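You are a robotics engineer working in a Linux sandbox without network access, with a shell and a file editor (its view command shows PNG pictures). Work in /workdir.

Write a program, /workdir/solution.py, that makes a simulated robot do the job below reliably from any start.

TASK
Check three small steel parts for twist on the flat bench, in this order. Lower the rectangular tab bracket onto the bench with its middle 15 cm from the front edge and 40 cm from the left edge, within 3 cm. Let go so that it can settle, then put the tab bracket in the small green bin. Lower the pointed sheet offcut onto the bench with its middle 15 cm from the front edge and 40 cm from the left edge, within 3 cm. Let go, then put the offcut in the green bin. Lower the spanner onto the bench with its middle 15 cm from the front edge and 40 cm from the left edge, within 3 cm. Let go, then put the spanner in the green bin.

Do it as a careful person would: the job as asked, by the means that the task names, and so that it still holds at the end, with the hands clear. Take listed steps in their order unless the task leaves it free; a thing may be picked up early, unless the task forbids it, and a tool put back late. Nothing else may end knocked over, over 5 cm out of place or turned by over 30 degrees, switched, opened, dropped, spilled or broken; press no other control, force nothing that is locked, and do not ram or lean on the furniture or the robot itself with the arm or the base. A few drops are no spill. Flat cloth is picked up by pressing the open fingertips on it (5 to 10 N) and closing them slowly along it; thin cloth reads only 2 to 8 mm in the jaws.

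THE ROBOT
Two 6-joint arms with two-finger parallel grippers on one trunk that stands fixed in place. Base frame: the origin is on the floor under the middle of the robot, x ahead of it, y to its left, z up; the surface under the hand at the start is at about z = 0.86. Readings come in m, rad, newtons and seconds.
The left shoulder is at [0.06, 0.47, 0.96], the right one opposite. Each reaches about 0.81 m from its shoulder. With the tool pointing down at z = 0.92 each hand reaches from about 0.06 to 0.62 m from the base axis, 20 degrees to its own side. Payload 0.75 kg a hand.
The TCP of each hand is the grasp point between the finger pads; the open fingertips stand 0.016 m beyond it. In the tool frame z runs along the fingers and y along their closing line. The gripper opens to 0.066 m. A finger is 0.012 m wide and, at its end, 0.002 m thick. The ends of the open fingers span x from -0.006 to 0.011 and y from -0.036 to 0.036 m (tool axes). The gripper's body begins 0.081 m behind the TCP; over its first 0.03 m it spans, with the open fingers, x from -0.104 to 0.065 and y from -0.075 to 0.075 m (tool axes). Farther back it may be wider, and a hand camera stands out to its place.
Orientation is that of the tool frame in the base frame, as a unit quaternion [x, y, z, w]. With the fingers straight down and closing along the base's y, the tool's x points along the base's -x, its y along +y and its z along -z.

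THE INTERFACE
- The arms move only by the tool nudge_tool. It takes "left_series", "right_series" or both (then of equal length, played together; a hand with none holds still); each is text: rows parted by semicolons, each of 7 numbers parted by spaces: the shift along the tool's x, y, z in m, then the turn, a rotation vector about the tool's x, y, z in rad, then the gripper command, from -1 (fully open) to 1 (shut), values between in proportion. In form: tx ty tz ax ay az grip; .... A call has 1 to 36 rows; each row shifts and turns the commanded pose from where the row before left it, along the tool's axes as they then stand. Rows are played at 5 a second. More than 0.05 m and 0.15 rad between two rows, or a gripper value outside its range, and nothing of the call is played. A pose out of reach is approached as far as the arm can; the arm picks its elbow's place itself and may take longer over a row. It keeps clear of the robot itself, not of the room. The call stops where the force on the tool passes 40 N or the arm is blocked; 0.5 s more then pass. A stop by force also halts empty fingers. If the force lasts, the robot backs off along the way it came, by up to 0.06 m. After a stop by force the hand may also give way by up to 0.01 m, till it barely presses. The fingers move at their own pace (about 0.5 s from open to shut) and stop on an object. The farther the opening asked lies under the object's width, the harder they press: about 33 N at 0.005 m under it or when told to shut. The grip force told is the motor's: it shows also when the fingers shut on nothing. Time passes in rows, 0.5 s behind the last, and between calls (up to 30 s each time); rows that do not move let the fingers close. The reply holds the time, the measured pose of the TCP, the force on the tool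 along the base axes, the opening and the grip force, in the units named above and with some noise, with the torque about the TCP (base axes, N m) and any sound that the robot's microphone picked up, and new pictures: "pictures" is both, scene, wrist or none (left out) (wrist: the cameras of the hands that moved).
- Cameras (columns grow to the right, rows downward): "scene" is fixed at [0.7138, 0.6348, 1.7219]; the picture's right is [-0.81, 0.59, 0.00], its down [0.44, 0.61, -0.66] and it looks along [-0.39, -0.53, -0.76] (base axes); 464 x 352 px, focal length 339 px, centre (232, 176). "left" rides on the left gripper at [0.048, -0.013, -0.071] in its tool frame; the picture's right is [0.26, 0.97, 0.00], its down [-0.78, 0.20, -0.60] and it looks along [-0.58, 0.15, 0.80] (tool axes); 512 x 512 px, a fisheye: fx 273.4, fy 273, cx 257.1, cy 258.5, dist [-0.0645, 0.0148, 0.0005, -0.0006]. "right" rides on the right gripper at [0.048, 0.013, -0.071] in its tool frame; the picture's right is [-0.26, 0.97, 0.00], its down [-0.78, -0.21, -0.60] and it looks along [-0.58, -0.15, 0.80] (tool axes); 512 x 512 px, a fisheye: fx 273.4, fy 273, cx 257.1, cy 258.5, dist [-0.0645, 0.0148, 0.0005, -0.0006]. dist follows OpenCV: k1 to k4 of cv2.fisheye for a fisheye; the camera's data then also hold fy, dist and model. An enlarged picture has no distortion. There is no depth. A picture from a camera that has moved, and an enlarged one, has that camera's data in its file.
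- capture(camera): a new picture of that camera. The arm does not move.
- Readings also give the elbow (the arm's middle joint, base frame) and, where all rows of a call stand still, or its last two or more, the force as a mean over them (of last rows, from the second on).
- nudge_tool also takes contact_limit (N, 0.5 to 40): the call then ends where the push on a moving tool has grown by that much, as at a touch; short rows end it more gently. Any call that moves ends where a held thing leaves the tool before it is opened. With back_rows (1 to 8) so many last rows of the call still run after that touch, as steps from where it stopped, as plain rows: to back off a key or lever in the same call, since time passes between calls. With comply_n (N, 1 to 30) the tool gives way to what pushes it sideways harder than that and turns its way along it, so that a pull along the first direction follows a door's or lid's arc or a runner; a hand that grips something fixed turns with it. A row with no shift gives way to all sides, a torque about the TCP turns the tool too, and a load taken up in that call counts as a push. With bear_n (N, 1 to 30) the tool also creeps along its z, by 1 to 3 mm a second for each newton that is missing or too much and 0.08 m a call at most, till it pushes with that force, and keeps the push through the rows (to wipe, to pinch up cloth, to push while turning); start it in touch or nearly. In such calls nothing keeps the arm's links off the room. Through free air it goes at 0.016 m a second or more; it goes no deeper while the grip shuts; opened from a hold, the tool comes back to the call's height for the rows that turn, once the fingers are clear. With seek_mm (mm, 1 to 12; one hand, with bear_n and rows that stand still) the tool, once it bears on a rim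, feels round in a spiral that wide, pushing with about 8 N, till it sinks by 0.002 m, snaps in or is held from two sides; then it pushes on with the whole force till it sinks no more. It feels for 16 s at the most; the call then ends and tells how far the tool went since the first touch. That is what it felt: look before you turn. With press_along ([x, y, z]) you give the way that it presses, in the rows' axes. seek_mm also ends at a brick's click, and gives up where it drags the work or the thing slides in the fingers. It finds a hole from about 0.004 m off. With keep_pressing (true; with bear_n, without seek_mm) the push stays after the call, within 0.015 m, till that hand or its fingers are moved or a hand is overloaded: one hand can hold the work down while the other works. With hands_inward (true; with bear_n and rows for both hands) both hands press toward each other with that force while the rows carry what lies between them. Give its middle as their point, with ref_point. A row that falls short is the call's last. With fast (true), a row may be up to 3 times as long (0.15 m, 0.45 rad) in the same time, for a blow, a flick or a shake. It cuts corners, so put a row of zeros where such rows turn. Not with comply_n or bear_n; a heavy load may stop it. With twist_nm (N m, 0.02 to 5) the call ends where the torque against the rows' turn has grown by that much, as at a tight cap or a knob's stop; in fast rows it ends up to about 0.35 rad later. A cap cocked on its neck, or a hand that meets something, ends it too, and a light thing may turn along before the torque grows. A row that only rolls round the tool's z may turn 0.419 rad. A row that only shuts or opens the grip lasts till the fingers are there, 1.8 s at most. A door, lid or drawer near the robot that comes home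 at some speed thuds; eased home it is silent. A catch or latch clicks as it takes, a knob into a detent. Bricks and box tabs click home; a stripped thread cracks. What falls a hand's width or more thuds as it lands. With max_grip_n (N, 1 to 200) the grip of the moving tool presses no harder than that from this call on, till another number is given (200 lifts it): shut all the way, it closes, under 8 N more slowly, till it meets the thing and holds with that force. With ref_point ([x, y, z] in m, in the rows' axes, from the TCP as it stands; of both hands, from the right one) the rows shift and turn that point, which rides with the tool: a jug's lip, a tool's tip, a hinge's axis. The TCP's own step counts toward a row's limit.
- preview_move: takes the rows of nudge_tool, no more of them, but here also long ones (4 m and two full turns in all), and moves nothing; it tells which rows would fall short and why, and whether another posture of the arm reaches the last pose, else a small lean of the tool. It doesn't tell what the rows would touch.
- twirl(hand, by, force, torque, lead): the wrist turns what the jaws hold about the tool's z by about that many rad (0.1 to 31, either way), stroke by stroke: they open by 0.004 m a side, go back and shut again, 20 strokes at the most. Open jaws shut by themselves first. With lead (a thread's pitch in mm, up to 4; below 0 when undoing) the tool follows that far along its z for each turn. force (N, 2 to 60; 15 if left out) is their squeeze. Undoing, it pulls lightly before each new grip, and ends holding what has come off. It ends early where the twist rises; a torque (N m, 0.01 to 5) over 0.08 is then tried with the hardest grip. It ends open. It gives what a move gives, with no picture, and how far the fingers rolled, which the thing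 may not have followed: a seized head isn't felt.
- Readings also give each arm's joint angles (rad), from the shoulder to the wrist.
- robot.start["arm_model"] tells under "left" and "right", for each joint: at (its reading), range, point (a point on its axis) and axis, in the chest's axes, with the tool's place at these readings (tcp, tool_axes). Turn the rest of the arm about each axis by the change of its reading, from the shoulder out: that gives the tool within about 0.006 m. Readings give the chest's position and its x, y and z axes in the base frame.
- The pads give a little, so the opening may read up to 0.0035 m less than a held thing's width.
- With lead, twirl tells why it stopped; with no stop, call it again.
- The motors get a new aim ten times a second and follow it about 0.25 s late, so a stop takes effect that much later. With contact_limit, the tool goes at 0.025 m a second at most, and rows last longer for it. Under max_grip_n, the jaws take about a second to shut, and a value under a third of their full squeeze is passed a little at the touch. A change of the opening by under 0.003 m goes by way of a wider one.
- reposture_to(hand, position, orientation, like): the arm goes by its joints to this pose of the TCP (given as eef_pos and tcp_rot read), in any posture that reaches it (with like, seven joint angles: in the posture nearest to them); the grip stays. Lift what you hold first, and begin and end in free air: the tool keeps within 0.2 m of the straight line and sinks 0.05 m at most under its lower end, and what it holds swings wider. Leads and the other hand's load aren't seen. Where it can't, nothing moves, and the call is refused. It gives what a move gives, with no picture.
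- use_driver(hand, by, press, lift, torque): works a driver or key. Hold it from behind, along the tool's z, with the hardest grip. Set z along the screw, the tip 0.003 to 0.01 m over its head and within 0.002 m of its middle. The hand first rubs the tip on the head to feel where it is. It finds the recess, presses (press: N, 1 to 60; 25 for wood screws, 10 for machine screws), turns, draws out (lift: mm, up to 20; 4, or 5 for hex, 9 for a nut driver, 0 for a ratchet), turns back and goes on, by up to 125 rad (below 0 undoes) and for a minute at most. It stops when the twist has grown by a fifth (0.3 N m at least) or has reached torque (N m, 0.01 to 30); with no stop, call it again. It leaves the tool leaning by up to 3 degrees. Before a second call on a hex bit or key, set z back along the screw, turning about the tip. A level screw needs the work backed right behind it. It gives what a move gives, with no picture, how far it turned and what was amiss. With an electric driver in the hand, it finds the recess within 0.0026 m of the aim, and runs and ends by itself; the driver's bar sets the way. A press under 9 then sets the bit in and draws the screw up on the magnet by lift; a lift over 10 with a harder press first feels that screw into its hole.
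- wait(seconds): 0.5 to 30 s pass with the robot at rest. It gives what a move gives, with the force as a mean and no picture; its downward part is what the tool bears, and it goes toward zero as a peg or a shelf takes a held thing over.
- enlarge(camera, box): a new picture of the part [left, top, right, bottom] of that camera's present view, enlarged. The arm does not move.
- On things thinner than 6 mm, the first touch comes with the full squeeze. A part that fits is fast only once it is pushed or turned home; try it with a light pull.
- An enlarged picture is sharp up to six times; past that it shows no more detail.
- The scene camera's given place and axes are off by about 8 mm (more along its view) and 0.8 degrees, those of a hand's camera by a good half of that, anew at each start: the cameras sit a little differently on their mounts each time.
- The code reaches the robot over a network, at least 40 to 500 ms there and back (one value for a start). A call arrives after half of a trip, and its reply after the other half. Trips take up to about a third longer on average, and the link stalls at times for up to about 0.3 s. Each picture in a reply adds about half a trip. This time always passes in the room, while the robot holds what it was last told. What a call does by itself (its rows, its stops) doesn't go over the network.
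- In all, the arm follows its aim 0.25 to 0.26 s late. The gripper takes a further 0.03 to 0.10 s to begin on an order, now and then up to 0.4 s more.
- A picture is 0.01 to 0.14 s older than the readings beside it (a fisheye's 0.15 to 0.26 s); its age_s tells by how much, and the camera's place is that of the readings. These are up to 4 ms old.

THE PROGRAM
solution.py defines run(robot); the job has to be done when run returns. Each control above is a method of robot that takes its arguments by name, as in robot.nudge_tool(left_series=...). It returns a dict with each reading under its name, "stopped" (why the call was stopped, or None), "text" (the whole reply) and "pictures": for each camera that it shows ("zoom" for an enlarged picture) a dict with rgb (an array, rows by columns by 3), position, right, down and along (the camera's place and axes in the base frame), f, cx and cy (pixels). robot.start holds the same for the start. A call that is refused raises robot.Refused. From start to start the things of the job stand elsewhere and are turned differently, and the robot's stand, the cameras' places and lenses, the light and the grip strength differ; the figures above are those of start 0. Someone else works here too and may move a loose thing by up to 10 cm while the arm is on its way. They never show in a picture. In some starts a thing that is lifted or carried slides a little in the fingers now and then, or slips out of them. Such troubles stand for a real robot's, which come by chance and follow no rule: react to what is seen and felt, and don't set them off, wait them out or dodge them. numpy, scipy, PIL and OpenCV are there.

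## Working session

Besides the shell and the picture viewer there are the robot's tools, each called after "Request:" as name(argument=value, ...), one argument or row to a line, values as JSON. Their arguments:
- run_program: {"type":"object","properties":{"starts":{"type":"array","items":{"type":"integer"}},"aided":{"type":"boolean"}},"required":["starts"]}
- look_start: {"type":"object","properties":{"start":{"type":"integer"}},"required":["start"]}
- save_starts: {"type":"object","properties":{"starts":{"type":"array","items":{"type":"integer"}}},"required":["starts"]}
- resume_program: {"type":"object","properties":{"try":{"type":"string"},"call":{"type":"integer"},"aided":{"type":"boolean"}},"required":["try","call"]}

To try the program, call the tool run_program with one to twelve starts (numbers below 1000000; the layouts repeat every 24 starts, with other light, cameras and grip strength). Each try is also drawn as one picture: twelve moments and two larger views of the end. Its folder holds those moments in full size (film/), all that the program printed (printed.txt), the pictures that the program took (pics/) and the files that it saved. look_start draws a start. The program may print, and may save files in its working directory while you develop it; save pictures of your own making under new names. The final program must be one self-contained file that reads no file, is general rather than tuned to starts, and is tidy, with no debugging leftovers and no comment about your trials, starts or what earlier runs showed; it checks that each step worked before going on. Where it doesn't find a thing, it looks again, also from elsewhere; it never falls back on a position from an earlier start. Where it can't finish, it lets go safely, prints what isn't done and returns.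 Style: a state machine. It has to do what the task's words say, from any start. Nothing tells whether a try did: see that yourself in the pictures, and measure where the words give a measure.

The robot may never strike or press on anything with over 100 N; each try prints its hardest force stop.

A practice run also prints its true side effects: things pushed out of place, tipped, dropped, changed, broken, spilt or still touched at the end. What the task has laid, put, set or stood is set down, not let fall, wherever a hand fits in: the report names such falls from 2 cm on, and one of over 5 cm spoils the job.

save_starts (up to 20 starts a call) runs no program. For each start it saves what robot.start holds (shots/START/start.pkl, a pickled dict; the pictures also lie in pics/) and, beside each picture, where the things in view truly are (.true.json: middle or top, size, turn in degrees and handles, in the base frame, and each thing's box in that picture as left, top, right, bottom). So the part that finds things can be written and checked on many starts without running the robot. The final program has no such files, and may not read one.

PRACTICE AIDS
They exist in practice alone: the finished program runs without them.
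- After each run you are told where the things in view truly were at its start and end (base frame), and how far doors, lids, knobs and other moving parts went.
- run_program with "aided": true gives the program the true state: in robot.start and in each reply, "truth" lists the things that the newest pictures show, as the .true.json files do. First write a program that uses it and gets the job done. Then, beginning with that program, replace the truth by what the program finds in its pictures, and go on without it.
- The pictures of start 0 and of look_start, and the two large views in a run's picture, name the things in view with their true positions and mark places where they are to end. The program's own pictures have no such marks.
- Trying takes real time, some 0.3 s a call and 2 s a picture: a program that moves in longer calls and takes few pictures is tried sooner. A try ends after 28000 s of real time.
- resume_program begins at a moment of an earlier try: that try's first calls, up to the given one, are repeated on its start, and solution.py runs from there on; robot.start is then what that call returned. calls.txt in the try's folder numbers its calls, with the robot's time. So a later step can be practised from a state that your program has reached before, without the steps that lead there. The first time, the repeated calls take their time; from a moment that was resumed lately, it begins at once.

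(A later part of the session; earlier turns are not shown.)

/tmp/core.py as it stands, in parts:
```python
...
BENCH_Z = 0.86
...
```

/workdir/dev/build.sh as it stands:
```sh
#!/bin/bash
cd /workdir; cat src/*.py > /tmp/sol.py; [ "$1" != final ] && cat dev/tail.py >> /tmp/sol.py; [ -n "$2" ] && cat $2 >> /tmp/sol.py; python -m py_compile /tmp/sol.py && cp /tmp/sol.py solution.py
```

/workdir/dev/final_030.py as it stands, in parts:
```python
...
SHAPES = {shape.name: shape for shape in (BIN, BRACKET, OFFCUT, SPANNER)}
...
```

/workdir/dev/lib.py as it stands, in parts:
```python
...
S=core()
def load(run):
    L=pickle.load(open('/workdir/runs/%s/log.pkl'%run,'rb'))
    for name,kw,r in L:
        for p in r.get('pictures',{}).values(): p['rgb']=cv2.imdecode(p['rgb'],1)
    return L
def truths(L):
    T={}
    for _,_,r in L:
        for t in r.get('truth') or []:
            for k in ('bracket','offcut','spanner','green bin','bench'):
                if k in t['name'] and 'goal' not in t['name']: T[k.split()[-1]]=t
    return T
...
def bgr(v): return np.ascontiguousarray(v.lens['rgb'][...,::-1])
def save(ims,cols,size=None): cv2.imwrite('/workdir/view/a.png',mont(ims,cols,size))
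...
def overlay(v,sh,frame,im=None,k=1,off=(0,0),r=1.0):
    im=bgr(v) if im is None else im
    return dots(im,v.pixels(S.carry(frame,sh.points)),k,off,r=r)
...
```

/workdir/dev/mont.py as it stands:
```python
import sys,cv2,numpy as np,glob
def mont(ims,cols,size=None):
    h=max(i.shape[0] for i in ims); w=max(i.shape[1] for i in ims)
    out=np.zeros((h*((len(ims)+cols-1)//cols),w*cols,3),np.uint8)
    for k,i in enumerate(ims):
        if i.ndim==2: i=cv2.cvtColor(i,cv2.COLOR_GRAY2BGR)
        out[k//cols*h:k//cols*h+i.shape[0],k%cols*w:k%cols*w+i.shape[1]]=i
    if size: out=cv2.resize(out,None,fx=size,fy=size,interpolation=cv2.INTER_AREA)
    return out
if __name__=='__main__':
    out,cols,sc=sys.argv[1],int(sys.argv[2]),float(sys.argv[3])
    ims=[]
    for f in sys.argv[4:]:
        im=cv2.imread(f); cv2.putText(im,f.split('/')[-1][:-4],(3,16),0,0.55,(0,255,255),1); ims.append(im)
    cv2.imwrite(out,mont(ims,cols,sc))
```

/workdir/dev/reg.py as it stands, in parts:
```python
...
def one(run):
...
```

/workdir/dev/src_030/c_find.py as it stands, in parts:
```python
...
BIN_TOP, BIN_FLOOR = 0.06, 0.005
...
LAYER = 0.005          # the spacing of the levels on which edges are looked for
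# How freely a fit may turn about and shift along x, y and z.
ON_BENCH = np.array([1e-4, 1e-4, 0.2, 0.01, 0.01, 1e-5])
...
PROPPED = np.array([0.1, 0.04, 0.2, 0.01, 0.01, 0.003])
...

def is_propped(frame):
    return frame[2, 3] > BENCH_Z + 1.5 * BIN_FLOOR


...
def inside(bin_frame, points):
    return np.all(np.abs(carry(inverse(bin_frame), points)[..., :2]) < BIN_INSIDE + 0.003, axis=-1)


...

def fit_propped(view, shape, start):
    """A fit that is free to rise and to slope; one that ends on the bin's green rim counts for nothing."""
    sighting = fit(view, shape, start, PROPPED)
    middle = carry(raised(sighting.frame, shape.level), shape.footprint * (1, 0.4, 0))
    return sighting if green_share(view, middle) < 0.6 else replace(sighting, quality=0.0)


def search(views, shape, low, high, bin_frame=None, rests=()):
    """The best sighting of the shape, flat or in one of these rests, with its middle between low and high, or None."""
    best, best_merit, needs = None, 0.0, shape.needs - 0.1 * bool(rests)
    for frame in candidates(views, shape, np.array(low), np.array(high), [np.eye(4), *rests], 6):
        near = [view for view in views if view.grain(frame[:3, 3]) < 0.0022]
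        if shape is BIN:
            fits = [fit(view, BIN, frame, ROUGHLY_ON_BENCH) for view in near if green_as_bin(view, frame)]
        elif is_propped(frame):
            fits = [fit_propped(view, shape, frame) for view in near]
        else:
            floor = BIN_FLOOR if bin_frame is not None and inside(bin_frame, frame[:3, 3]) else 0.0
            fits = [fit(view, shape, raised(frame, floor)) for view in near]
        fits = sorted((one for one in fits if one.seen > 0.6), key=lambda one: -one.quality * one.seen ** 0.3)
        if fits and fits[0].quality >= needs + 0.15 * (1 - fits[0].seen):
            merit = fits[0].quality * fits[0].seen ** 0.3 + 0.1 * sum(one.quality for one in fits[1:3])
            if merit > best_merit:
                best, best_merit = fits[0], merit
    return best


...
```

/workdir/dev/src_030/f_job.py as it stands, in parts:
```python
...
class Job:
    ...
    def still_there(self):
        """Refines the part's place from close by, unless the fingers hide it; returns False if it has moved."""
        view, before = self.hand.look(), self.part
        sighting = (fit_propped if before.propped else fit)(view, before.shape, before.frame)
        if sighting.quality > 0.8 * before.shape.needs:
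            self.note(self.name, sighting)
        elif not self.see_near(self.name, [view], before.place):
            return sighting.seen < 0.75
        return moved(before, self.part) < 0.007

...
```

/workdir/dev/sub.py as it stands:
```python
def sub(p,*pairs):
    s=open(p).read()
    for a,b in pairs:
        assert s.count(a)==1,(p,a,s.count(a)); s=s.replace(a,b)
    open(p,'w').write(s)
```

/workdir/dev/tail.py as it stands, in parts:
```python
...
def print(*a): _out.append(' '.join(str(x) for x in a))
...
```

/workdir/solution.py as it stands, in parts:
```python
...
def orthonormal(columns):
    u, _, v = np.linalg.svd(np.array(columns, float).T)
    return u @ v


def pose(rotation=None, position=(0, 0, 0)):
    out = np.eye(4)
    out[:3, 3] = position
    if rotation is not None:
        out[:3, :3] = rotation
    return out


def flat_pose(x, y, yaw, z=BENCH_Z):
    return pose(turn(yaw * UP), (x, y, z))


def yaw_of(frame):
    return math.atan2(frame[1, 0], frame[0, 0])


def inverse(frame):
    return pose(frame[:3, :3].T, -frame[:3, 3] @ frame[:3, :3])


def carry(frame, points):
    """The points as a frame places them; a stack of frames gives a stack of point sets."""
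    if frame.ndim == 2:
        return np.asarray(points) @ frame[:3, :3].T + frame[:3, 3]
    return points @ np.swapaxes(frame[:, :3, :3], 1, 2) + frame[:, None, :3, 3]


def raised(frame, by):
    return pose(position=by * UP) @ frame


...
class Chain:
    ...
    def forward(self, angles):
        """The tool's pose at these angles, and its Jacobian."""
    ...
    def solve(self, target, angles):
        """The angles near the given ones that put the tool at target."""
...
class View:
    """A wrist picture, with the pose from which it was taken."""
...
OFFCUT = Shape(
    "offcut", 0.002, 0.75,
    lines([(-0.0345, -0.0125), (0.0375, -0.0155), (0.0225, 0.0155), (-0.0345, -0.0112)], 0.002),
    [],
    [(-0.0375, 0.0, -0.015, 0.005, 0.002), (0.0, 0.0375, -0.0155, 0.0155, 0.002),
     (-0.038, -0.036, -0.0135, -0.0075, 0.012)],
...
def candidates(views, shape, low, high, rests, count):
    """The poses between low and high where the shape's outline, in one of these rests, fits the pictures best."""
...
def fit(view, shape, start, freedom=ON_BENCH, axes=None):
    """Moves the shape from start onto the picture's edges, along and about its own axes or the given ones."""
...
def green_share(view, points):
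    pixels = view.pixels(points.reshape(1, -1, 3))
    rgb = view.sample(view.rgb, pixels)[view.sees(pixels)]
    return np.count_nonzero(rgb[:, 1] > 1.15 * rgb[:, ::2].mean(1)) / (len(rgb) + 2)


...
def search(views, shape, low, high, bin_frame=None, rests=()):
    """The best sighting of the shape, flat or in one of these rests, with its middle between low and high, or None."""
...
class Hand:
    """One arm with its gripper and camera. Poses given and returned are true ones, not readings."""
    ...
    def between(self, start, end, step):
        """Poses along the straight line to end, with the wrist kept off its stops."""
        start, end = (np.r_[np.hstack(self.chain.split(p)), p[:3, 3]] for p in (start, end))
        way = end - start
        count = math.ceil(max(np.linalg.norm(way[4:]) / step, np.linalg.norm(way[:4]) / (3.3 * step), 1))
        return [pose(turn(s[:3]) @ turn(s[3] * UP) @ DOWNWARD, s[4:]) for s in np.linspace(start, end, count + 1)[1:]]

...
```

```bash
cd /workdir; dev/build.sh final; md5sum solution.py dev/final_030.py; cd dev; cat > r223.py <<'EOF'
from lib import *
import json
from scipy.spatial.transform import Rotation
L=pickle.load(open('/workdir/runs/032_start223/log.pkl','rb')); E=pickle.load(open('/workdir/runs/032_start223/ev.pkl','rb'))
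class R: start=L[0][2]
h=S.Hand(R,'left'); h.errors=[e for e in E if e[2]=='left'][-1][5]
r0=dict([r for _,_,r in L if 'left' in r['pictures']][3]); r0['pictures']={'left':dict(r0['pictures']['left'],rgb=cv2.imdecode(r0['pictures']['left']['rgb'],1))}
v0=S.View(h,r0)
def view(n,width=0.009):
    d='/workdir/runs/031_start223/pics/%03d_left'%n; j=json.load(open(d+'.json')); j['rgb']=cv2.imread(d+'.png')[...,::-1]
    tool=S.pose(S.orthonormal([j[a] for a in ('right','down','along')]),j['position'])@S.inverse(v0.read_mount)
    a=v0.angles
    for w in h.between(h.chain.forward(a)[0],tool,0.02): a=h.chain.solve(w,a)
    full=np.array(r0['left_joint angles']); full[h.chain.moving]=a
    return S.View(h,{'pictures':{'left':j},'left_gripper_width':width,'left_joint angles':full,'left_tcp_rot':Rotation.from_matrix(tool[:3,:3]).as_quat(),'left_eef_pos':tool[:3,3]})
if __name__=='__main__':
    ims=[]; place=np.array([0.41,-0.081])
    for n,d in ((175,0.04),(176,0.16)):
        v=view(n); b=S.fit(v,S.BIN,S.flat_pose(0.394,-0.084,np.radians(92)),S.ROUGHLY_ON_BENCH)
        s=S.search([v],S.OFFCUT,np.maximum(place-d,(0.28,-1)),place+d,b.frame)
        print(n,'bin',b.place,round(b.quality,2),s and (s.frame[:3,3],np.degrees(S.yaw_of(s.frame)),s.quality,s.seen))
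        for f in S.candidates([v],S.OFFCUT,np.maximum(place-d,(0.28,-1)),place+d,[np.eye(4)],6):
            for z in (0,0.005,0.008):
                x=S.fit(v,S.OFFCUT,S.raised(f,z)); print('   ',z,x.place,round(np.degrees(S.yaw_of(x.frame))),round(x.quality,2),round(x.seen,2),'green %.2f'%S.green_share(v,S.carry(x.frame,S.OFFCUT.outline*(.6,.6,0))),end=';')
            print()
        ims.append(overlay(v,S.OFFCUT,s.frame,r=1.5) if s else bgr(v))
    save(ims,2)
EOF
python r223.py
```

```text
4c9c13236ddeecdc6ce30996d5194805  solution.py
4c9c13236ddeecdc6ce30996d5194805  dev/final_030.py
175 bin [ 0.3928 -0.0871] 1.0 None
    0 [ 0.4114 -0.0861] -88 0.63 1.0 green 0.00;    0.005 [ 0.409  -0.0867] -88 0.63 1.0 green 0.00;    0.008 [ 0.4076 -0.0874] -89 0.94 1.0 green 0.00;
    0 [ 0.3812 -0.1214] 88 0.26 1.0 green 0.38;    0.005 [ 0.3787 -0.1202] 87 0.28 1.0 green 0.43;    0.008 [ 0.3773 -0.119 ] 85 0.28 1.0 green 0.43;
    0 [ 0.442  -0.0988] -113 0.65 1.0 green 0.53;    0.005 [ 0.4378 -0.0961] -113 0.64 1.0 green 0.55;    0.008 [ 0.4356 -0.0947] -114 0.46 1.0 green 0.55;
    0 [ 0.3928 -0.1007] -116 0.48 1.0 green 0.36;    0.005 [ 0.3903 -0.1077] -116 0.34 1.0 green 0.19;    0.008 [ 0.3888 -0.1056] -116 0.36 1.0 green 0.26;
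    0 [ 0.3931 -0.0672] -116 0.49 1.0 green 0.97;    0.005 [ 0.3957 -0.0677] -124 0.2 1.0 green 0.66;    0.008 [ 0.3973 -0.0649] -117 0.35 1.0 green 0.67;
    0 [ 0.3927 -0.1249] -112 0.29 1.0 green 0.36;    0.005 [ 0.3912 -0.1257] -109 0.38 1.0 green 0.48;    0.008 [ 0.3889 -0.1262] -115 0.45 1.0 green 0.50;
176 bin [ 0.3938 -0.087 ] 1.0 None
    0 [ 0.4112 -0.089 ] -88 0.62 1.0 green 0.00;    0.005 [ 0.4101 -0.0892] -90 0.68 1.0 green 0.00;    0.008 [ 0.4086 -0.0871] -89 0.85 1.0 green 0.00;
    0 [ 0.349  -0.1929] 61 0.78 0.67 green 0.97;    0.005 [ 0.3487 -0.1884] 61 0.81 0.67 green 0.97;    0.008 [ 0.3481 -0.1928] 60 0.37 0.67 green 0.94;
    0 [ 0.5335 -0.037 ] 66 0.68 1.0 green 0.00;    0.005 [ 0.5327 -0.0359] 66 0.71 1.0 green 0.00;    0.008 [ 0.5297 -0.0353] 66 0.69 1.0 green 0.00;
    0 [ 0.3247 -0.0316] 67 0.67 1.0 green 0.97;    0.005 [ 0.3248 -0.0308] 67 0.67 1.0 green 0.97;    0.008 [ 0.3249 -0.0303] 67 0.67 1.0 green 0.97;
    0 [0.2897 0.006 ] -116 0.55 1.0 green 0.00;    0.005 [0.2904 0.007 ] -116 0.64 0.67 green 0.00;    0.008 [0.2909 0.008 ] -116 0.82 0.67 green 0.00;
    0 [ 0.3776 -0.124 ] 73 0.37 1.0 green 0.26;    0.005 [ 0.3779 -0.1205] 81 0.33 1.0 green 0.33;    0.008 [ 0.3758 -0.1191] 74 0.4 1.0 green 0.28;
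```

View /workdir/view/a.png

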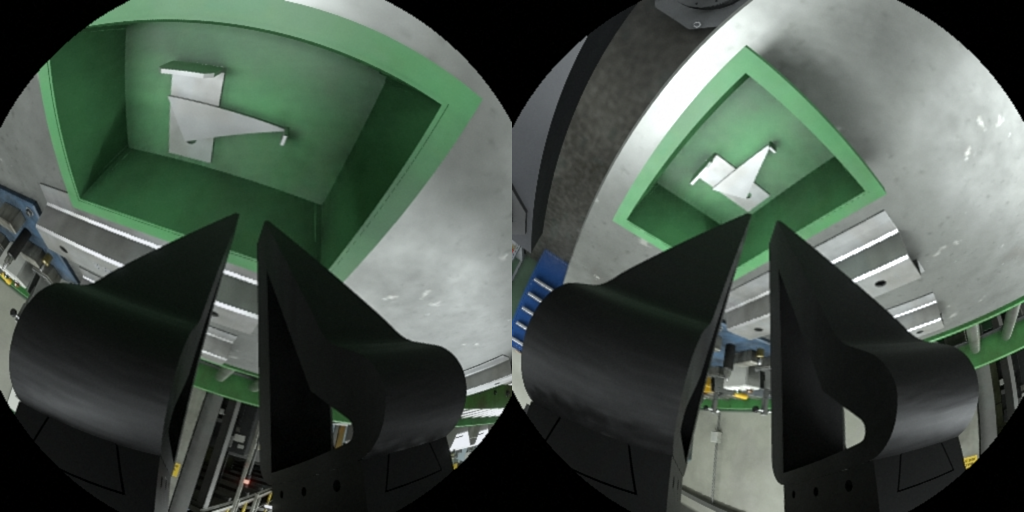

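```bash
cd /workdir; cat dev/reg.py; PYTHONPATH=dev python - <<'EOF'
from sub import sub
sub('src/c_find.py',
('''def fit_propped(view, shape, start):
    """A fit that is free to rise and to slope; one that ends on the bin's green rim counts for nothing."""
    sighting = fit(view, shape, start, PROPPED)
''','''def fit_part(view, shape, start):
    """A fit in which a propped part may rise and slope; one that ends on the green of the bin counts for nothing."""
    sighting = fit(view, shape, start, PROPPED if is_propped(start) else ON_BENCH)
'''),
('''        elif is_propped(frame):
            fits = [fit_propped(view, shape, frame) for view in near]
        else:
            floor = BIN_FLOOR if bin_frame is not None and inside(bin_frame, frame[:3, 3]) else 0.0
            fits = [fit(view, shape, raised(frame, floor)) for view in near]
''','''        else:
            binned = bin_frame is not None and inside(bin_frame, frame[:3, 3]) and not is_propped(frame)
            fits = [max((fit_part(view, shape, raised(frame, height)) for height in (IN_BIN if binned else (0,))),
                        key=lambda one: one.quality) for view in near]
'''),
('''def is_propped(frame):
    return frame[2, 3] > BENCH_Z + 1.5 * BIN_FLOOR
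''','''def is_propped(frame):
    return frame[2, 3] > BENCH_Z + max(IN_BIN) + 0.001
'''),
('''# How freely a fit may turn''','''IN_BIN = (BIN_FLOOR, BIN_FLOOR + 0.003)   # the heights at which a part may lie there: on the floor or on another
# How freely a fit may turn'''))
sub('src/f_job.py',
('''        sighting = (fit_propped if before.propped else fit)(view, before.shape, before.frame)
''','''        sighting = fit_part(view, before.shape, before.frame)
'''))
EOF
grep -n 'fit_propped\|is_propped' src/*.py; cd dev; python r223.py | grep bin
```

```text
from lib import *
import multiprocessing as mp
cv2.setNumThreads(1)
def one(run):
    L=pickle.load(open('../runs/%s/log.pkl'%run,'rb'))[:8]
    for name,kw,r in L:
        for p in r.get('pictures',{}).values(): p['rgb']=cv2.imdecode(p['rgb'],1)
    E=pickle.load(open('../runs/%s/ev.pkl'%run,'rb'))
    class R: start=L[0][2]
    h=S.Hand(R,'left'); V=[S.View(h,r) for _,_,r in L[1:8]]; n=S.calibrate(h,V); c=S.find_corner(V); o='%s cal%d'%(run,n)
    for name in ('bin',)+S.PARTS:
        old=[e for e in E if e[3]==name and e[0]=='search'][0][4]
        s=S.search(V,S.SHAPES[name],(c[0,3]-.01,-.25),(.66,.66))
        d=s and old and 1e3*np.linalg.norm(s.place-old[1][:2,3])
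        if not(s and old and d<1.5 and abs(s.quality-old[2])<.06): o+=' | %s old %s new %s d %s'%(name,old and round(old[2],2),s and (s.place.round(3),round(s.quality,2),s.seen),d and round(d,1))
    return o
if __name__=='__main__':
    runs=[os.path.basename(d) for a in sys.argv[1:] for d in sorted(glob.glob('../runs/%s_*'%a))]
    with mp.Pool(2) as p:
        for o in p.imap(one,runs): print(o,flush=True)
src/c_find.py:110:def is_propped(frame):
src/c_find.py:127:        return is_propped(self.frame)
src/c_find.py:252:    sighting = fit(view, shape, start, PROPPED if is_propped(start) else ON_BENCH)
src/c_find.py:265:            binned = bin_frame is not None and inside(bin_frame, frame[:3, 3]) and not is_propped(frame)
175 bin [ 0.3928 -0.0871] 1.0 (array([ 0.4076, -0.0874,  0.868 ]), np.float64(-88.54018312761306), np.float64(0.937950937950938), 1.0)
176 bin [ 0.3938 -0.087 ] 1.0 (array([ 0.4086, -0.0871,  0.868 ]), np.float64(-88.70286317187636), np.float64(0.8461399711399711), 1.0)
```

```bash
cd /workdir/dev; cat > reg2.py <<'EOF'
from lib import *
import multiprocessing as mp
cv2.setNumThreads(1)
O=types.ModuleType('old'); sys.modules['old']=O; exec(open('final_030.py').read(),O.__dict__)
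def one(run):
    L=pickle.load(open(run+'/log.pkl','rb')); E=pickle.load(open(run+'/ev.pkl','rb')); out=[]
    class R: start=L[0][2]
    done=set()
    for e in E:
        if e[0]!='search' or e[3]=='bin' or e[1]<8 or (e[1],e[3]) in done: continue
        k,side,name=e[1:4]; done.add((k,name)); r=dict(L[k][2]); T=truths(L[:k+1])
        if side not in r['pictures'] or r[side+'_grip_force']>5 or name not in T: continue
        r['pictures']={side:dict(r['pictures'][side],rgb=cv2.imdecode(r['pictures'][side]['rgb'],1))}
        b=[x for x in E if x[1]<=k and x[3]=='bin' and x[4] and x[4][2]>.7][-1][4][1]; b=S.flat_pose(*b[:2,3],S.yaw_of(b))
        c=np.array(T[name]['centre']); inb=bool(S.inside(b,c)); 
        if c[2]>0.885: continue
        res=[]
        for M in (O,S):
            h=M.Hand(R,side); h.errors=e[5]; v=M.View(h,r); d=0.16 if inb else 0.05
            s=M.search([v],M.SHAPES[name],np.maximum(c[:2]-d,(T['bench']['centre'][0]-.37,-1)),c[:2]+d,b)
            res.append('none' if not s else 'ok' if np.linalg.norm(s.place-c[:2])<0.02 else 'FALSE')
        g=S.green_share(v,S.carry(S.raised(s.frame,s.shape.level),s.shape.footprint*(1,.4,0))) if s else 0
        out.append((os.path.basename(run),k,name,inb,*res,g))
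    return out
if __name__=='__main__':
    import collections
    runs=[r for r in sorted(glob.glob('/workdir/runs/02[6789]_*')+glob.glob('/workdir/runs/032_*')) if os.path.exists(r+'/log.pkl')]
    with mp.Pool(2) as p: A=sum(p.map(one,runs,1),[])
    for k,n in sorted(collections.Counter(a[2:6] for a in A).items()): print(k,n,'green max %.2f'%max(a[6] for a in A if a[2:6]==k))
    print([a[:6] for a in A if a[5]=='FALSE' or (a[4]=='ok' and a[5]!='ok')])
EOF
time OMP_NUM_THREADS=1 python reg2.py
```

```text
('bracket', False, 'none', 'none') 2 green max 0.00
('bracket', False, 'ok', 'ok') 142 green max 0.00
('bracket', True, 'none', 'none') 7 green max 0.00
('bracket', True, 'none', 'ok') 2 green max 0.32
('bracket', True, 'ok', 'ok') 41 green max 0.54
('offcut', False, 'none', 'none') 5 green max 0.00
('offcut', False, 'ok', 'ok') 130 green max 0.00
('offcut', True, 'FALSE', 'ok') 2 green max 0.33
('offcut', True, 'none', 'none') 23 green max 0.00
('offcut', True, 'none', 'ok') 17 green max 0.40
('offcut', True, 'ok', 'ok') 37 green max 0.45
('spanner', False, 'FALSE', 'FALSE') 2 green max 0.00
('spanner', False, 'none', 'none') 14 green max 0.00
('spanner', False, 'ok', 'ok') 213 green max 0.36
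('spanner', True, 'FALSE', 'none') 1 green max 0.00
('spanner', True, 'none', 'none') 33 green max 0.00
('spanner', True, 'none', 'ok') 1 green max 0.17
('spanner', True, 'ok', 'ok') 19 green max 0.40
[('028_start1', 124, 'spanner', False, 'FALSE', 'FALSE'), ('029_start7', 130, 'spanner', False, 'FALSE', 'FALSE')]
real	5m7.573s
user	9m57.512s
sys	0m7.634s
```

```bash
cd /workdir/dev; python - <<'EOF'
from lib import *
ims=[]
for run,k in (('028_start1',124),('029_start7',130)):
    L=pickle.load(open('../runs/%s/log.pkl'%run,'rb')); E=pickle.load(open('../runs/%s/ev.pkl'%run,'rb'))
    class R: start=L[0][2]
    e=[e for e in E if e[0]=='search' and e[1]==k and e[3]=='spanner'][0]; side=e[2]
    T=truths(L[:k+1]); c=np.array(T['spanner']['centre']); r=dict(L[k][2])
    r['pictures']={side:dict(r['pictures'][side],rgb=cv2.imdecode(r['pictures'][side]['rgb'],1))}
    h=S.Hand(R,side); h.errors=e[5]; v=S.View(h,r)
    s=S.search([v],S.SPANNER,np.maximum(c[:2]-.05,(T['bench']['centre'][0]-.37,-1)),c[:2]+.05)
    print(run,'truth',c,'in newest truth',any('spanner' in t['name'] and 'goal' not in t['name'] for t in r['truth']),'program then',e[4] and (e[4][1][:2,3],round(e[4][2],2)),'replay',s.place,round(s.quality,2),s.seen)
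    ims.append(overlay(v,S.SPANNER,s.frame))
save(ims,2)
EOF
cd ..; dev/build.sh final; awk 'length>120{print FILENAME": "FNR}' solution.py; diff dev/final_030.py solution.py
```

```text
028_start1 truth [0.372 0.427 0.864] in newest truth True program then (array([0.3492, 0.4459]), np.float64(0.83)) replay [0.3492 0.446 ] 0.86 1.0
029_start7 truth [0.349 0.465 0.864] in newest truth True program then (array([0.3792, 0.4566]), np.float64(0.65)) replay [0.3747 0.4729] 0.74 0.6666666666666666
467a468
> IN_BIN = (BIN_FLOOR, BIN_FLOOR + 0.003)   # the heights at which a part may lie there: on the floor or on another
476c477
<     return frame[2, 3] > BENCH_Z + 1.5 * BIN_FLOOR
---
>     return frame[2, 3] > BENCH_Z + max(IN_BIN) + 0.001
615,617c616,618
< def fit_propped(view, shape, start):
<     """A fit that is free to rise and to slope; one that ends on the bin's green rim counts for nothing."""
<     sighting = fit(view, shape, start, PROPPED)
---
> def fit_part(view, shape, start):
>     """A fit in which a propped part may rise and slope; one that ends on the green of the bin counts for nothing."""
>     sighting = fit(view, shape, start, PROPPED if is_propped(start) else ON_BENCH)
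629,630d629
<         elif is_propped(frame):
<             fits = [fit_propped(view, shape, frame) for view in near]
632,633c631,633
<             floor = BIN_FLOOR if bin_frame is not None and inside(bin_frame, frame[:3, 3]) else 0.0
<             fits = [fit(view, shape, raised(frame, floor)) for view in near]
---
>             binned = bin_frame is not None and inside(bin_frame, frame[:3, 3]) and not is_propped(frame)
>             fits = [max((fit_part(view, shape, raised(frame, height)) for height in (IN_BIN if binned else (0,))),
>                         key=lambda one: one.quality) for view in near]
1197c1197
<         sighting = (fit_propped if before.propped else fit)(view, before.shape, before.frame)
---
>         sighting = fit_part(view, before.shape, before.frame)
```

View /workdir/view/a.png

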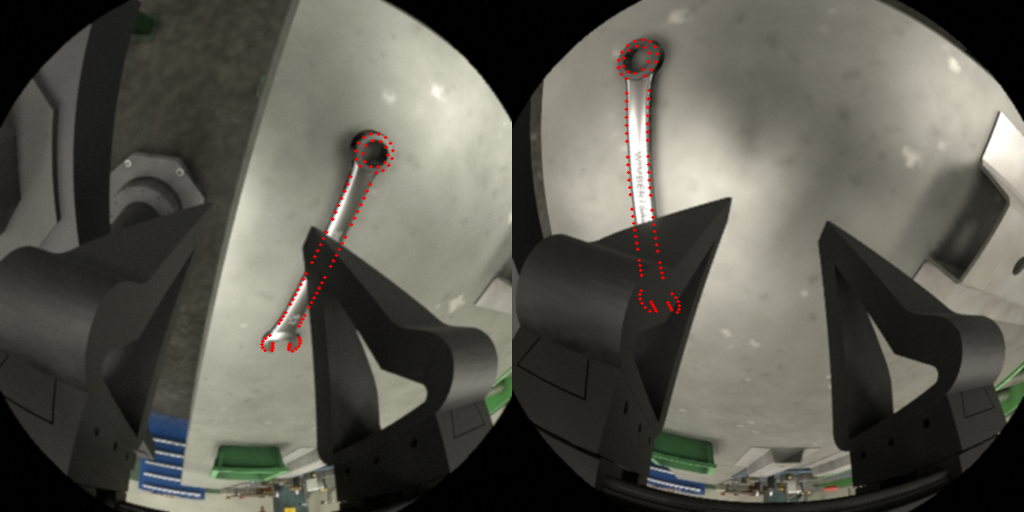

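```bash
cd /workdir; cp solution.py dev/final_033.py; rm -rf dev/src_033; cp -r src dev/src_033; md5sum solution.py; tail -4 solution.py
```

```text
910467f0bf4daa2c7be06b878b83d92f  solution.py


def run(robot):
    Job(robot).run()
```

Request:
run_program(
  starts=[236,237,238,239,240,241,242,243,244,245,246,247],
)

```text
start 236: the program ran to its end; ended at 362 s after 181 calls; force stops 0; side effects: none; picture: runs/033_start236/film.png
truly, at the start (base frame, m): steel tab bracket middle [0.434, 0.293, 0.871], turned -90.0 degrees; steel work bench middle [0.65, -0.6, 0.43], turned -90.0 degrees; small green bin middle [0.419, -0.064, 0.89], turned 84.0 degrees; steel offcut middle [0.467, 0.122, 0.866], turned -90.0 degrees; spanner middle [0.377, 0.523, 0.864], turned -90.0 degrees
truly, at the end (base frame, m): steel tab bracket middle [0.433, -0.048, 0.876], turned -7.0 degrees; steel work bench middle [0.65, -0.6, 0.43], turned -90.0 degrees; small green bin middle [0.418, -0.062, 0.89], turned 84.0 degrees; steel offcut middle [0.416, -0.112, 0.871], turned -156.0 degrees; spanner middle [0.417, -0.061, 0.872], turned -65.0 degrees
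truly, parts that move: part sensor plunger slides from 0 (shut) to 6 (open) mm: -0 at the start, -0 to -0 on the way, -0 at the end
the bracket has settled 5 mm from the check spot
the bracket is in the bin
the offcut has settled 4 mm from the check spot
the offcut is in the bin
the spanner has settled 3 mm from the check spot
the spanner is in the bin

start 237: the program ran to its end; ended at 351 s after 175 calls; force stops 0; side effects: none; picture: runs/033_start237/film.png
truly, at the start (base frame, m): steel tab bracket middle [0.383, 0.362, 0.871], turned -90.0 degrees; steel work bench middle [0.6, -0.6, 0.43], turned -90.0 degrees; small green bin middle [0.35, -0.035, 0.89], turned -109.0 degrees; steel offcut middle [0.303, 0.196, 0.866], turned -90.0 degrees; spanner middle [0.337, 0.526, 0.864], turned -90.0 degrees
truly, at the end (base frame, m): steel tab bracket middle [0.353, -0.055, 0.876], turned 162.0 degrees; steel work bench middle [0.6, -0.6, 0.43], turned -90.0 degrees; small green bin middle [0.351, -0.035, 0.89], turned -108.0 degrees; steel offcut middle [0.383, -0.044, 0.873], turned -109.0 degrees; spanner middle [0.352, -0.037, 0.872], turned 103.0 degrees; steel cross member middle [0.646, 0.51, 0.879], turned -2.0 degrees
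truly, parts that move: part sensor plunger slides from 0 (shut) to 6 (open) mm: -0 at the start, -0 to -0 on the way, -0 at the end
the bracket has settled 3 mm from the check spot
the bracket is in the bin
the offcut has settled 1 mm from the check spot
the offcut is in the bin
the spanner has settled 1 mm from the check spot
the spanner is in the bin

start 238: the program ran to its end; ended at 356 s after 184 calls; force stops 0; side effects: none; picture: runs/033_start238/film.png
truly, at the start (base frame, m): steel tab bracket middle [0.316, 0.38, 0.871], turned -90.0 degrees; steel work bench middle [0.65, -0.6, 0.43], turned -90.0 degrees; small green bin middle [0.38, -0.073, 0.89], turned -8.0 degrees; steel offcut middle [0.35, 0.116, 0.866], turned -90.0 degrees; spanner middle [0.387, 0.473, 0.864], turned -90.0 degrees
truly, at the end (base frame, m): steel tab bracket middle [0.366, -0.07, 0.876], turned -97.0 degrees; steel work bench middle [0.65, -0.6, 0.43], turned -90.0 degrees; small green bin middle [0.382, -0.075, 0.89], turned -8.0 degrees; steel offcut middle [0.376, -0.067, 0.874], turned -25.0 degrees; spanner middle [0.381, -0.073, 0.872], turned -38.0 degrees
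truly, parts that move: part sensor plunger slides from 0 (shut) to 6 (open) mm: -0 at the start, -0 to -0 on the way, -0 at the end
the bracket has settled 9 mm from the check spot
the bracket is in the bin
the offcut has settled 4 mm from the check spot
the offcut is in the bin
the spanner has settled 1 mm from the check spot
the spanner is in the bin

start 239: the program ran to its end; ended at 608 s after 291 calls; force stops 0; side effects: none; picture: runs/033_start239/film.png
truly, at the start (base frame, m): steel tab bracket middle [0.258, 0.394, 0.871], turned -90.0 degrees; steel work bench middle [0.6, -0.6, 0.43], turned -90.0 degrees; small green bin middle [0.404, -0.134, 0.89], turned 110.0 degrees; steel offcut middle [0.276, 0.22, 0.866], turned -90.0 degrees; spanner middle [0.51, 0.428, 0.864], turned -90.0 degrees
truly, at the end (base frame, m): steel tab bracket middle [0.379, -0.132, 0.876], turned 109.0 degrees; steel work bench middle [0.6, -0.6, 0.43], turned -90.0 degrees; small green bin middle [0.404, -0.135, 0.89], turned 110.0 degrees; steel offcut middle [0.441, -0.163, 0.871], turned -86.0 degrees; spanner middle [0.405, -0.134, 0.87], turned -101.0 degrees
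truly, parts that move: part sensor plunger slides from 0 (shut) to 6 (open) mm: -0 at the start, -0 to -0 on the way, -0 at the end; red jig clamp arm turns from -3 (shut) to 91 (open) degrees: 88 at the start, 88 to 88 on the way, 88 at the end
the bracket has settled 9 mm from the check spot
the bracket is in the bin
the offcut has settled 1 mm from the check spot
the offcut is in the bin
the spanner has settled 0 mm from the check spot
the spanner is in the bin

start 240: the program ran to its end; ended at 613 s after 300 calls; force stops 0; side effects: none; picture: runs/033_start240/film.png
truly, at the start (base frame, m): steel tab bracket middle [0.365, 0.232, 0.871], turned -90.0 degrees; steel work bench middle [0.65, -0.6, 0.43], turned -90.0 degrees; small green bin middle [0.449, -0.111, 0.89], turned -169.0 degrees; steel offcut middle [0.352, 0.123, 0.866], turned -90.0 degrees; spanner middle [0.396, 0.441, 0.864], turned -90.0 degrees; part sensor plunger middle [0.628, -0.55, 0.905], slid to -0.0 (shut 0.0, open 0.006)
truly, at the end (base frame, m): steel tab bracket middle [0.452, -0.094, 0.876], turned 10.0 degrees; steel work bench middle [0.65, -0.6, 0.43], turned -90.0 degrees; small green bin middle [0.449, -0.112, 0.89], turned -169.0 degrees; steel offcut middle [0.419, -0.152, 0.871], turned -169.0 degrees; spanner middle [0.448, -0.111, 0.87], turned -20.0 degrees; part sensor plunger middle [0.628, -0.55, 0.905], slid to -0.0 (shut 0.0, open 0.006)
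truly, parts that move: part sensor plunger slides from 0 (shut) to 6 (open) mm: -0 at the start, -0 to -0 on the way, -0 at the end
the bracket has settled 6 mm from the check spot
the bracket is in the bin
the offcut has settled 2 mm from the check spot
the offcut is in the bin
the spanner has settled 0 mm from the check spot
a move was cut short: stopped in row 10 (right hand): the held thing left the tool; the commanded pose is now the measured one
the spanner slipped out of the fingers
the spanner is in the bin

start 241: the program ran to its end; ended at 419 s after 192 calls; force stops 0; side effects: none; picture: runs/033_start241/film.png
truly, at the start (base frame, m): steel tab bracket middle [0.337, 0.334, 0.871], turned -90.0 degrees; steel work bench middle [0.65, -0.6, 0.43], turned -90.0 degrees; small green bin middle [0.417, -0.07, 0.89], turned -86.0 degrees; steel offcut middle [0.348, 0.11, 0.866], turned -90.0 degrees; spanner middle [0.303, 0.484, 0.864], turned -90.0 degrees
truly, at the end (base frame, m): steel tab bracket middle [0.438, -0.054, 0.876], turned 94.0 degrees; steel work bench middle [0.65, -0.6, 0.43], turned -90.0 degrees; small green bin middle [0.418, -0.068, 0.89], turned -86.0 degrees; steel offcut middle [0.43, -0.076, 0.873], turned -16.0 degrees; spanner middle [0.42, -0.07, 0.873], turned 125.0 degrees
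truly, parts that move: part sensor plunger slides from 0 (shut) to 6 (open) mm: -0 at the start, -0 to -0 on the way, -0 at the end
the bracket has settled 9 mm from the check spot
the bracket is in the bin
the offcut has settled 4 mm from the check spot
the offcut is in the bin
the spanner has settled 7 mm from the check spot
the spanner is in the bin

start 242: the program ran to its end; ended at 349 s after 180 calls; force stops 0; side effects: none; picture: runs/033_start242/film.png
truly, at the start (base frame, m): steel tab bracket middle [0.401, 0.362, 0.871], turned -90.0 degrees; steel work bench middle [0.65, -0.55, 0.43], turned -90.0 degrees; small green bin middle [0.422, -0.044, 0.89], turned 100.0 degrees; steel offcut middle [0.371, 0.151, 0.866], turned -90.0 degrees; spanner middle [0.508, 0.511, 0.864], turned -90.0 degrees
truly, at the end (base frame, m): steel tab bracket middle [0.434, -0.075, 0.876], turned 179.0 degrees; steel work bench middle [0.65, -0.55, 0.43], turned -90.0 degrees; small green bin middle [0.423, -0.045, 0.89], turned 101.0 degrees; steel offcut middle [0.433, -0.046, 0.873], turned -104.0 degrees; spanner middle [0.422, -0.044, 0.873], turned -48.0 degrees
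truly, parts that move: part sensor plunger slides from 0 (shut) to 6 (open) mm: -0 at the start, -0 to -0 on the way, -0 at the end
the bracket has settled 7 mm from the check spot
the bracket is in the bin
the offcut has settled 6 mm from the check spot
the offcut is in the bin
the spanner has settled 1 mm from the check spot
the spanner is in the bin

start 243: the program ran to its end; ended at 336 s after 183 calls; force stops 0; side effects: none; picture: runs/033_start243/film.png
truly, at the start (base frame, m): steel tab bracket middle [0.413, 0.293, 0.871], turned -90.0 degrees; steel work bench middle [0.7, -0.6, 0.43], turned -90.0 degrees; small green bin middle [0.433, -0.058, 0.89], turned -25.0 degrees; steel offcut middle [0.403, 0.123, 0.866], turned -90.0 degrees; spanner middle [0.481, 0.442, 0.864], turned -90.0 degrees
truly, at the end (base frame, m): steel tab bracket middle [0.427, -0.045, 0.876], turned -118.0 degrees; steel work bench middle [0.7, -0.6, 0.43], turned -90.0 degrees; small green bin middle [0.437, -0.059, 0.89], turned -26.0 degrees; steel offcut middle [0.466, -0.088, 0.871], turned -116.0 degrees; spanner middle [0.436, -0.058, 0.87], turned -57.0 degrees
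the bracket has settled 1 mm from the check spot
the bracket is in the bin
the offcut has settled 1 mm from the check spot
the offcut is in the bin
the spanner has settled 1 mm from the check spot
the spanner is in the bin

start 244: the program ran to its end; ended at 426 s after 213 calls; force stops 0; side effects: none; picture: runs/033_start244/film.png
truly, at the start (base frame, m): steel tab bracket middle [0.343, 0.25, 0.871], turned -90.0 degrees; steel work bench middle [0.65, -0.6, 0.43], turned -90.0 degrees; small green bin middle [0.391, -0.095, 0.89], turned 71.0 degrees; steel offcut middle [0.355, 0.148, 0.866], turned -90.0 degrees; spanner middle [0.467, 0.387, 0.864], turned -90.0 degrees
truly, at the end (base frame, m): steel tab bracket middle [0.409, -0.08, 0.876], turned -20.0 degrees; steel work bench middle [0.65, -0.6, 0.43], turned -90.0 degrees; small green bin middle [0.391, -0.093, 0.89], turned 70.0 degrees; steel offcut middle [0.418, -0.088, 0.873], turned -109.0 degrees; spanner middle [0.39, -0.091, 0.873], turned -79.0 degrees
truly, parts that move: part sensor plunger slides from 0 (shut) to 6 (open) mm: -0 at the start, -0 to -0 on the way, -0 at the end
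the bracket has settled 6 mm from the check spot
the bracket is in the bin
the offcut has settled 3 mm from the check spot
the offcut is in the bin
the spanner has settled 1 mm from the check spot
the spanner is in the bin

start 245: the program ran to its end; ended at 333 s after 181 calls; force stops 0; side effects: none; picture: runs/033_start245/film.png
truly, at the start (base frame, m): steel tab bracket middle [0.324, 0.366, 0.871], turned -90.0 degrees; steel work bench middle [0.65, -0.55, 0.43], turned -90.0 degrees; small green bin middle [0.395, -0.003, 0.89], turned 87.0 degrees; steel offcut middle [0.414, 0.175, 0.866], turned -90.0 degrees; spanner middle [0.335, 0.516, 0.864], turned -90.0 degrees
truly, at the end (base frame, m): steel tab bracket middle [0.402, -0.023, 0.876], turned 177.0 degrees; steel work bench middle [0.65, -0.55, 0.43], turned -90.0 degrees; small green bin middle [0.394, -0.001, 0.89], turned 87.0 degrees; steel offcut middle [0.427, 0.001, 0.873], turned -93.0 degrees; spanner middle [0.396, -0.003, 0.872], turned 118.0 degrees; part sensor plunger middle [0.628, -0.5, 0.905], slid to -0.0 (shut 0.0, open 0.006)
truly, parts that move: part sensor plunger slides from 0 (shut) to 6 (open) mm: -0 at the start, -0 to -0 on the way, -0 at the end
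the bracket has settled 4 mm from the check spot
the bracket is in the bin
the offcut has settled 3 mm from the check spot
the offcut is in the bin
the spanner has settled 3 mm from the check spot
the spanner is in the bin

start 246: the program ran to its end; ended at 351 s after 184 calls; force stops 0; side effects: none; picture: runs/033_start246/film.png
truly, at the start (base frame, m): steel tab bracket middle [0.279, 0.402, 0.871], turned -90.0 degrees; steel work bench middle [0.6, -0.55, 0.43], turned -90.0 degrees; small green bin middle [0.364, 0.009, 0.89], turned -67.0 degrees; steel offcut middle [0.274, 0.256, 0.866], turned -90.0 degrees; spanner middle [0.391, 0.407, 0.864], turned -90.0 degrees
truly, at the end (base frame, m): steel tab bracket middle [0.383, 0.052, 0.876], turned -63.0 degrees; steel work bench middle [0.6, -0.55, 0.43], turned -90.0 degrees; small green bin middle [0.363, 0.016, 0.89], turned -67.0 degrees; steel offcut middle [0.32, 0.034, 0.871], turned 113.0 degrees; spanner middle [0.363, 0.014, 0.87], turned 83.0 degrees
truly, parts that move: part sensor plunger slides from 0 (shut) to 6 (open) mm: -0 at the start, -0 to -0 on the way, -0 at the end
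the bracket has settled 9 mm from the check spot
the bracket is in the bin
the offcut has settled 3 mm from the check spot
the offcut is in the bin
the spanner has settled 1 mm from the check spot
the spanner is in the bin

start 247: the program ran to its end; ended at 384 s after 194 calls; force stops 0; side effects: none; picture: runs/033_start247/film.png
truly, at the start (base frame, m): steel tab bracket middle [0.46, 0.327, 0.871], turned -90.0 degrees; steel work bench middle [0.65, -0.6, 0.43], turned -90.0 degrees; small green bin middle [0.396, -0.085, 0.89], turned 91.0 degrees; steel offcut middle [0.422, 0.068, 0.866], turned -90.0 degrees; spanner middle [0.442, 0.495, 0.864], turned -90.0 degrees; part sensor plunger middle [0.628, -0.55, 0.905], slid to -0.0 (shut 0.0, open 0.006)
truly, at the end (base frame, m): steel tab bracket middle [0.404, -0.106, 0.876], turned -177.0 degrees; steel work bench middle [0.65, -0.6, 0.43], turned -90.0 degrees; small green bin middle [0.393, -0.084, 0.89], turned 92.0 degrees; steel offcut middle [0.413, -0.083, 0.873], turned -93.0 degrees; spanner middle [0.395, -0.085, 0.873], turned 123.0 degrees; part sensor plunger middle [0.628, -0.55, 0.905], slid to -0.0 (shut 0.0, open 0.006)
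truly, parts that move: part sensor plunger slides from 0 (shut) to 6 (open) mm: -0 at the start, -0 to -0 on the way, -0 at the end
the bracket has settled 0 mm from the check spot
the bracket is in the bin
the offcut has settled 1 mm from the check spot
the offcut is in the bin
the spanner has settled 0 mm from the check spot
the spanner is in the bin
```

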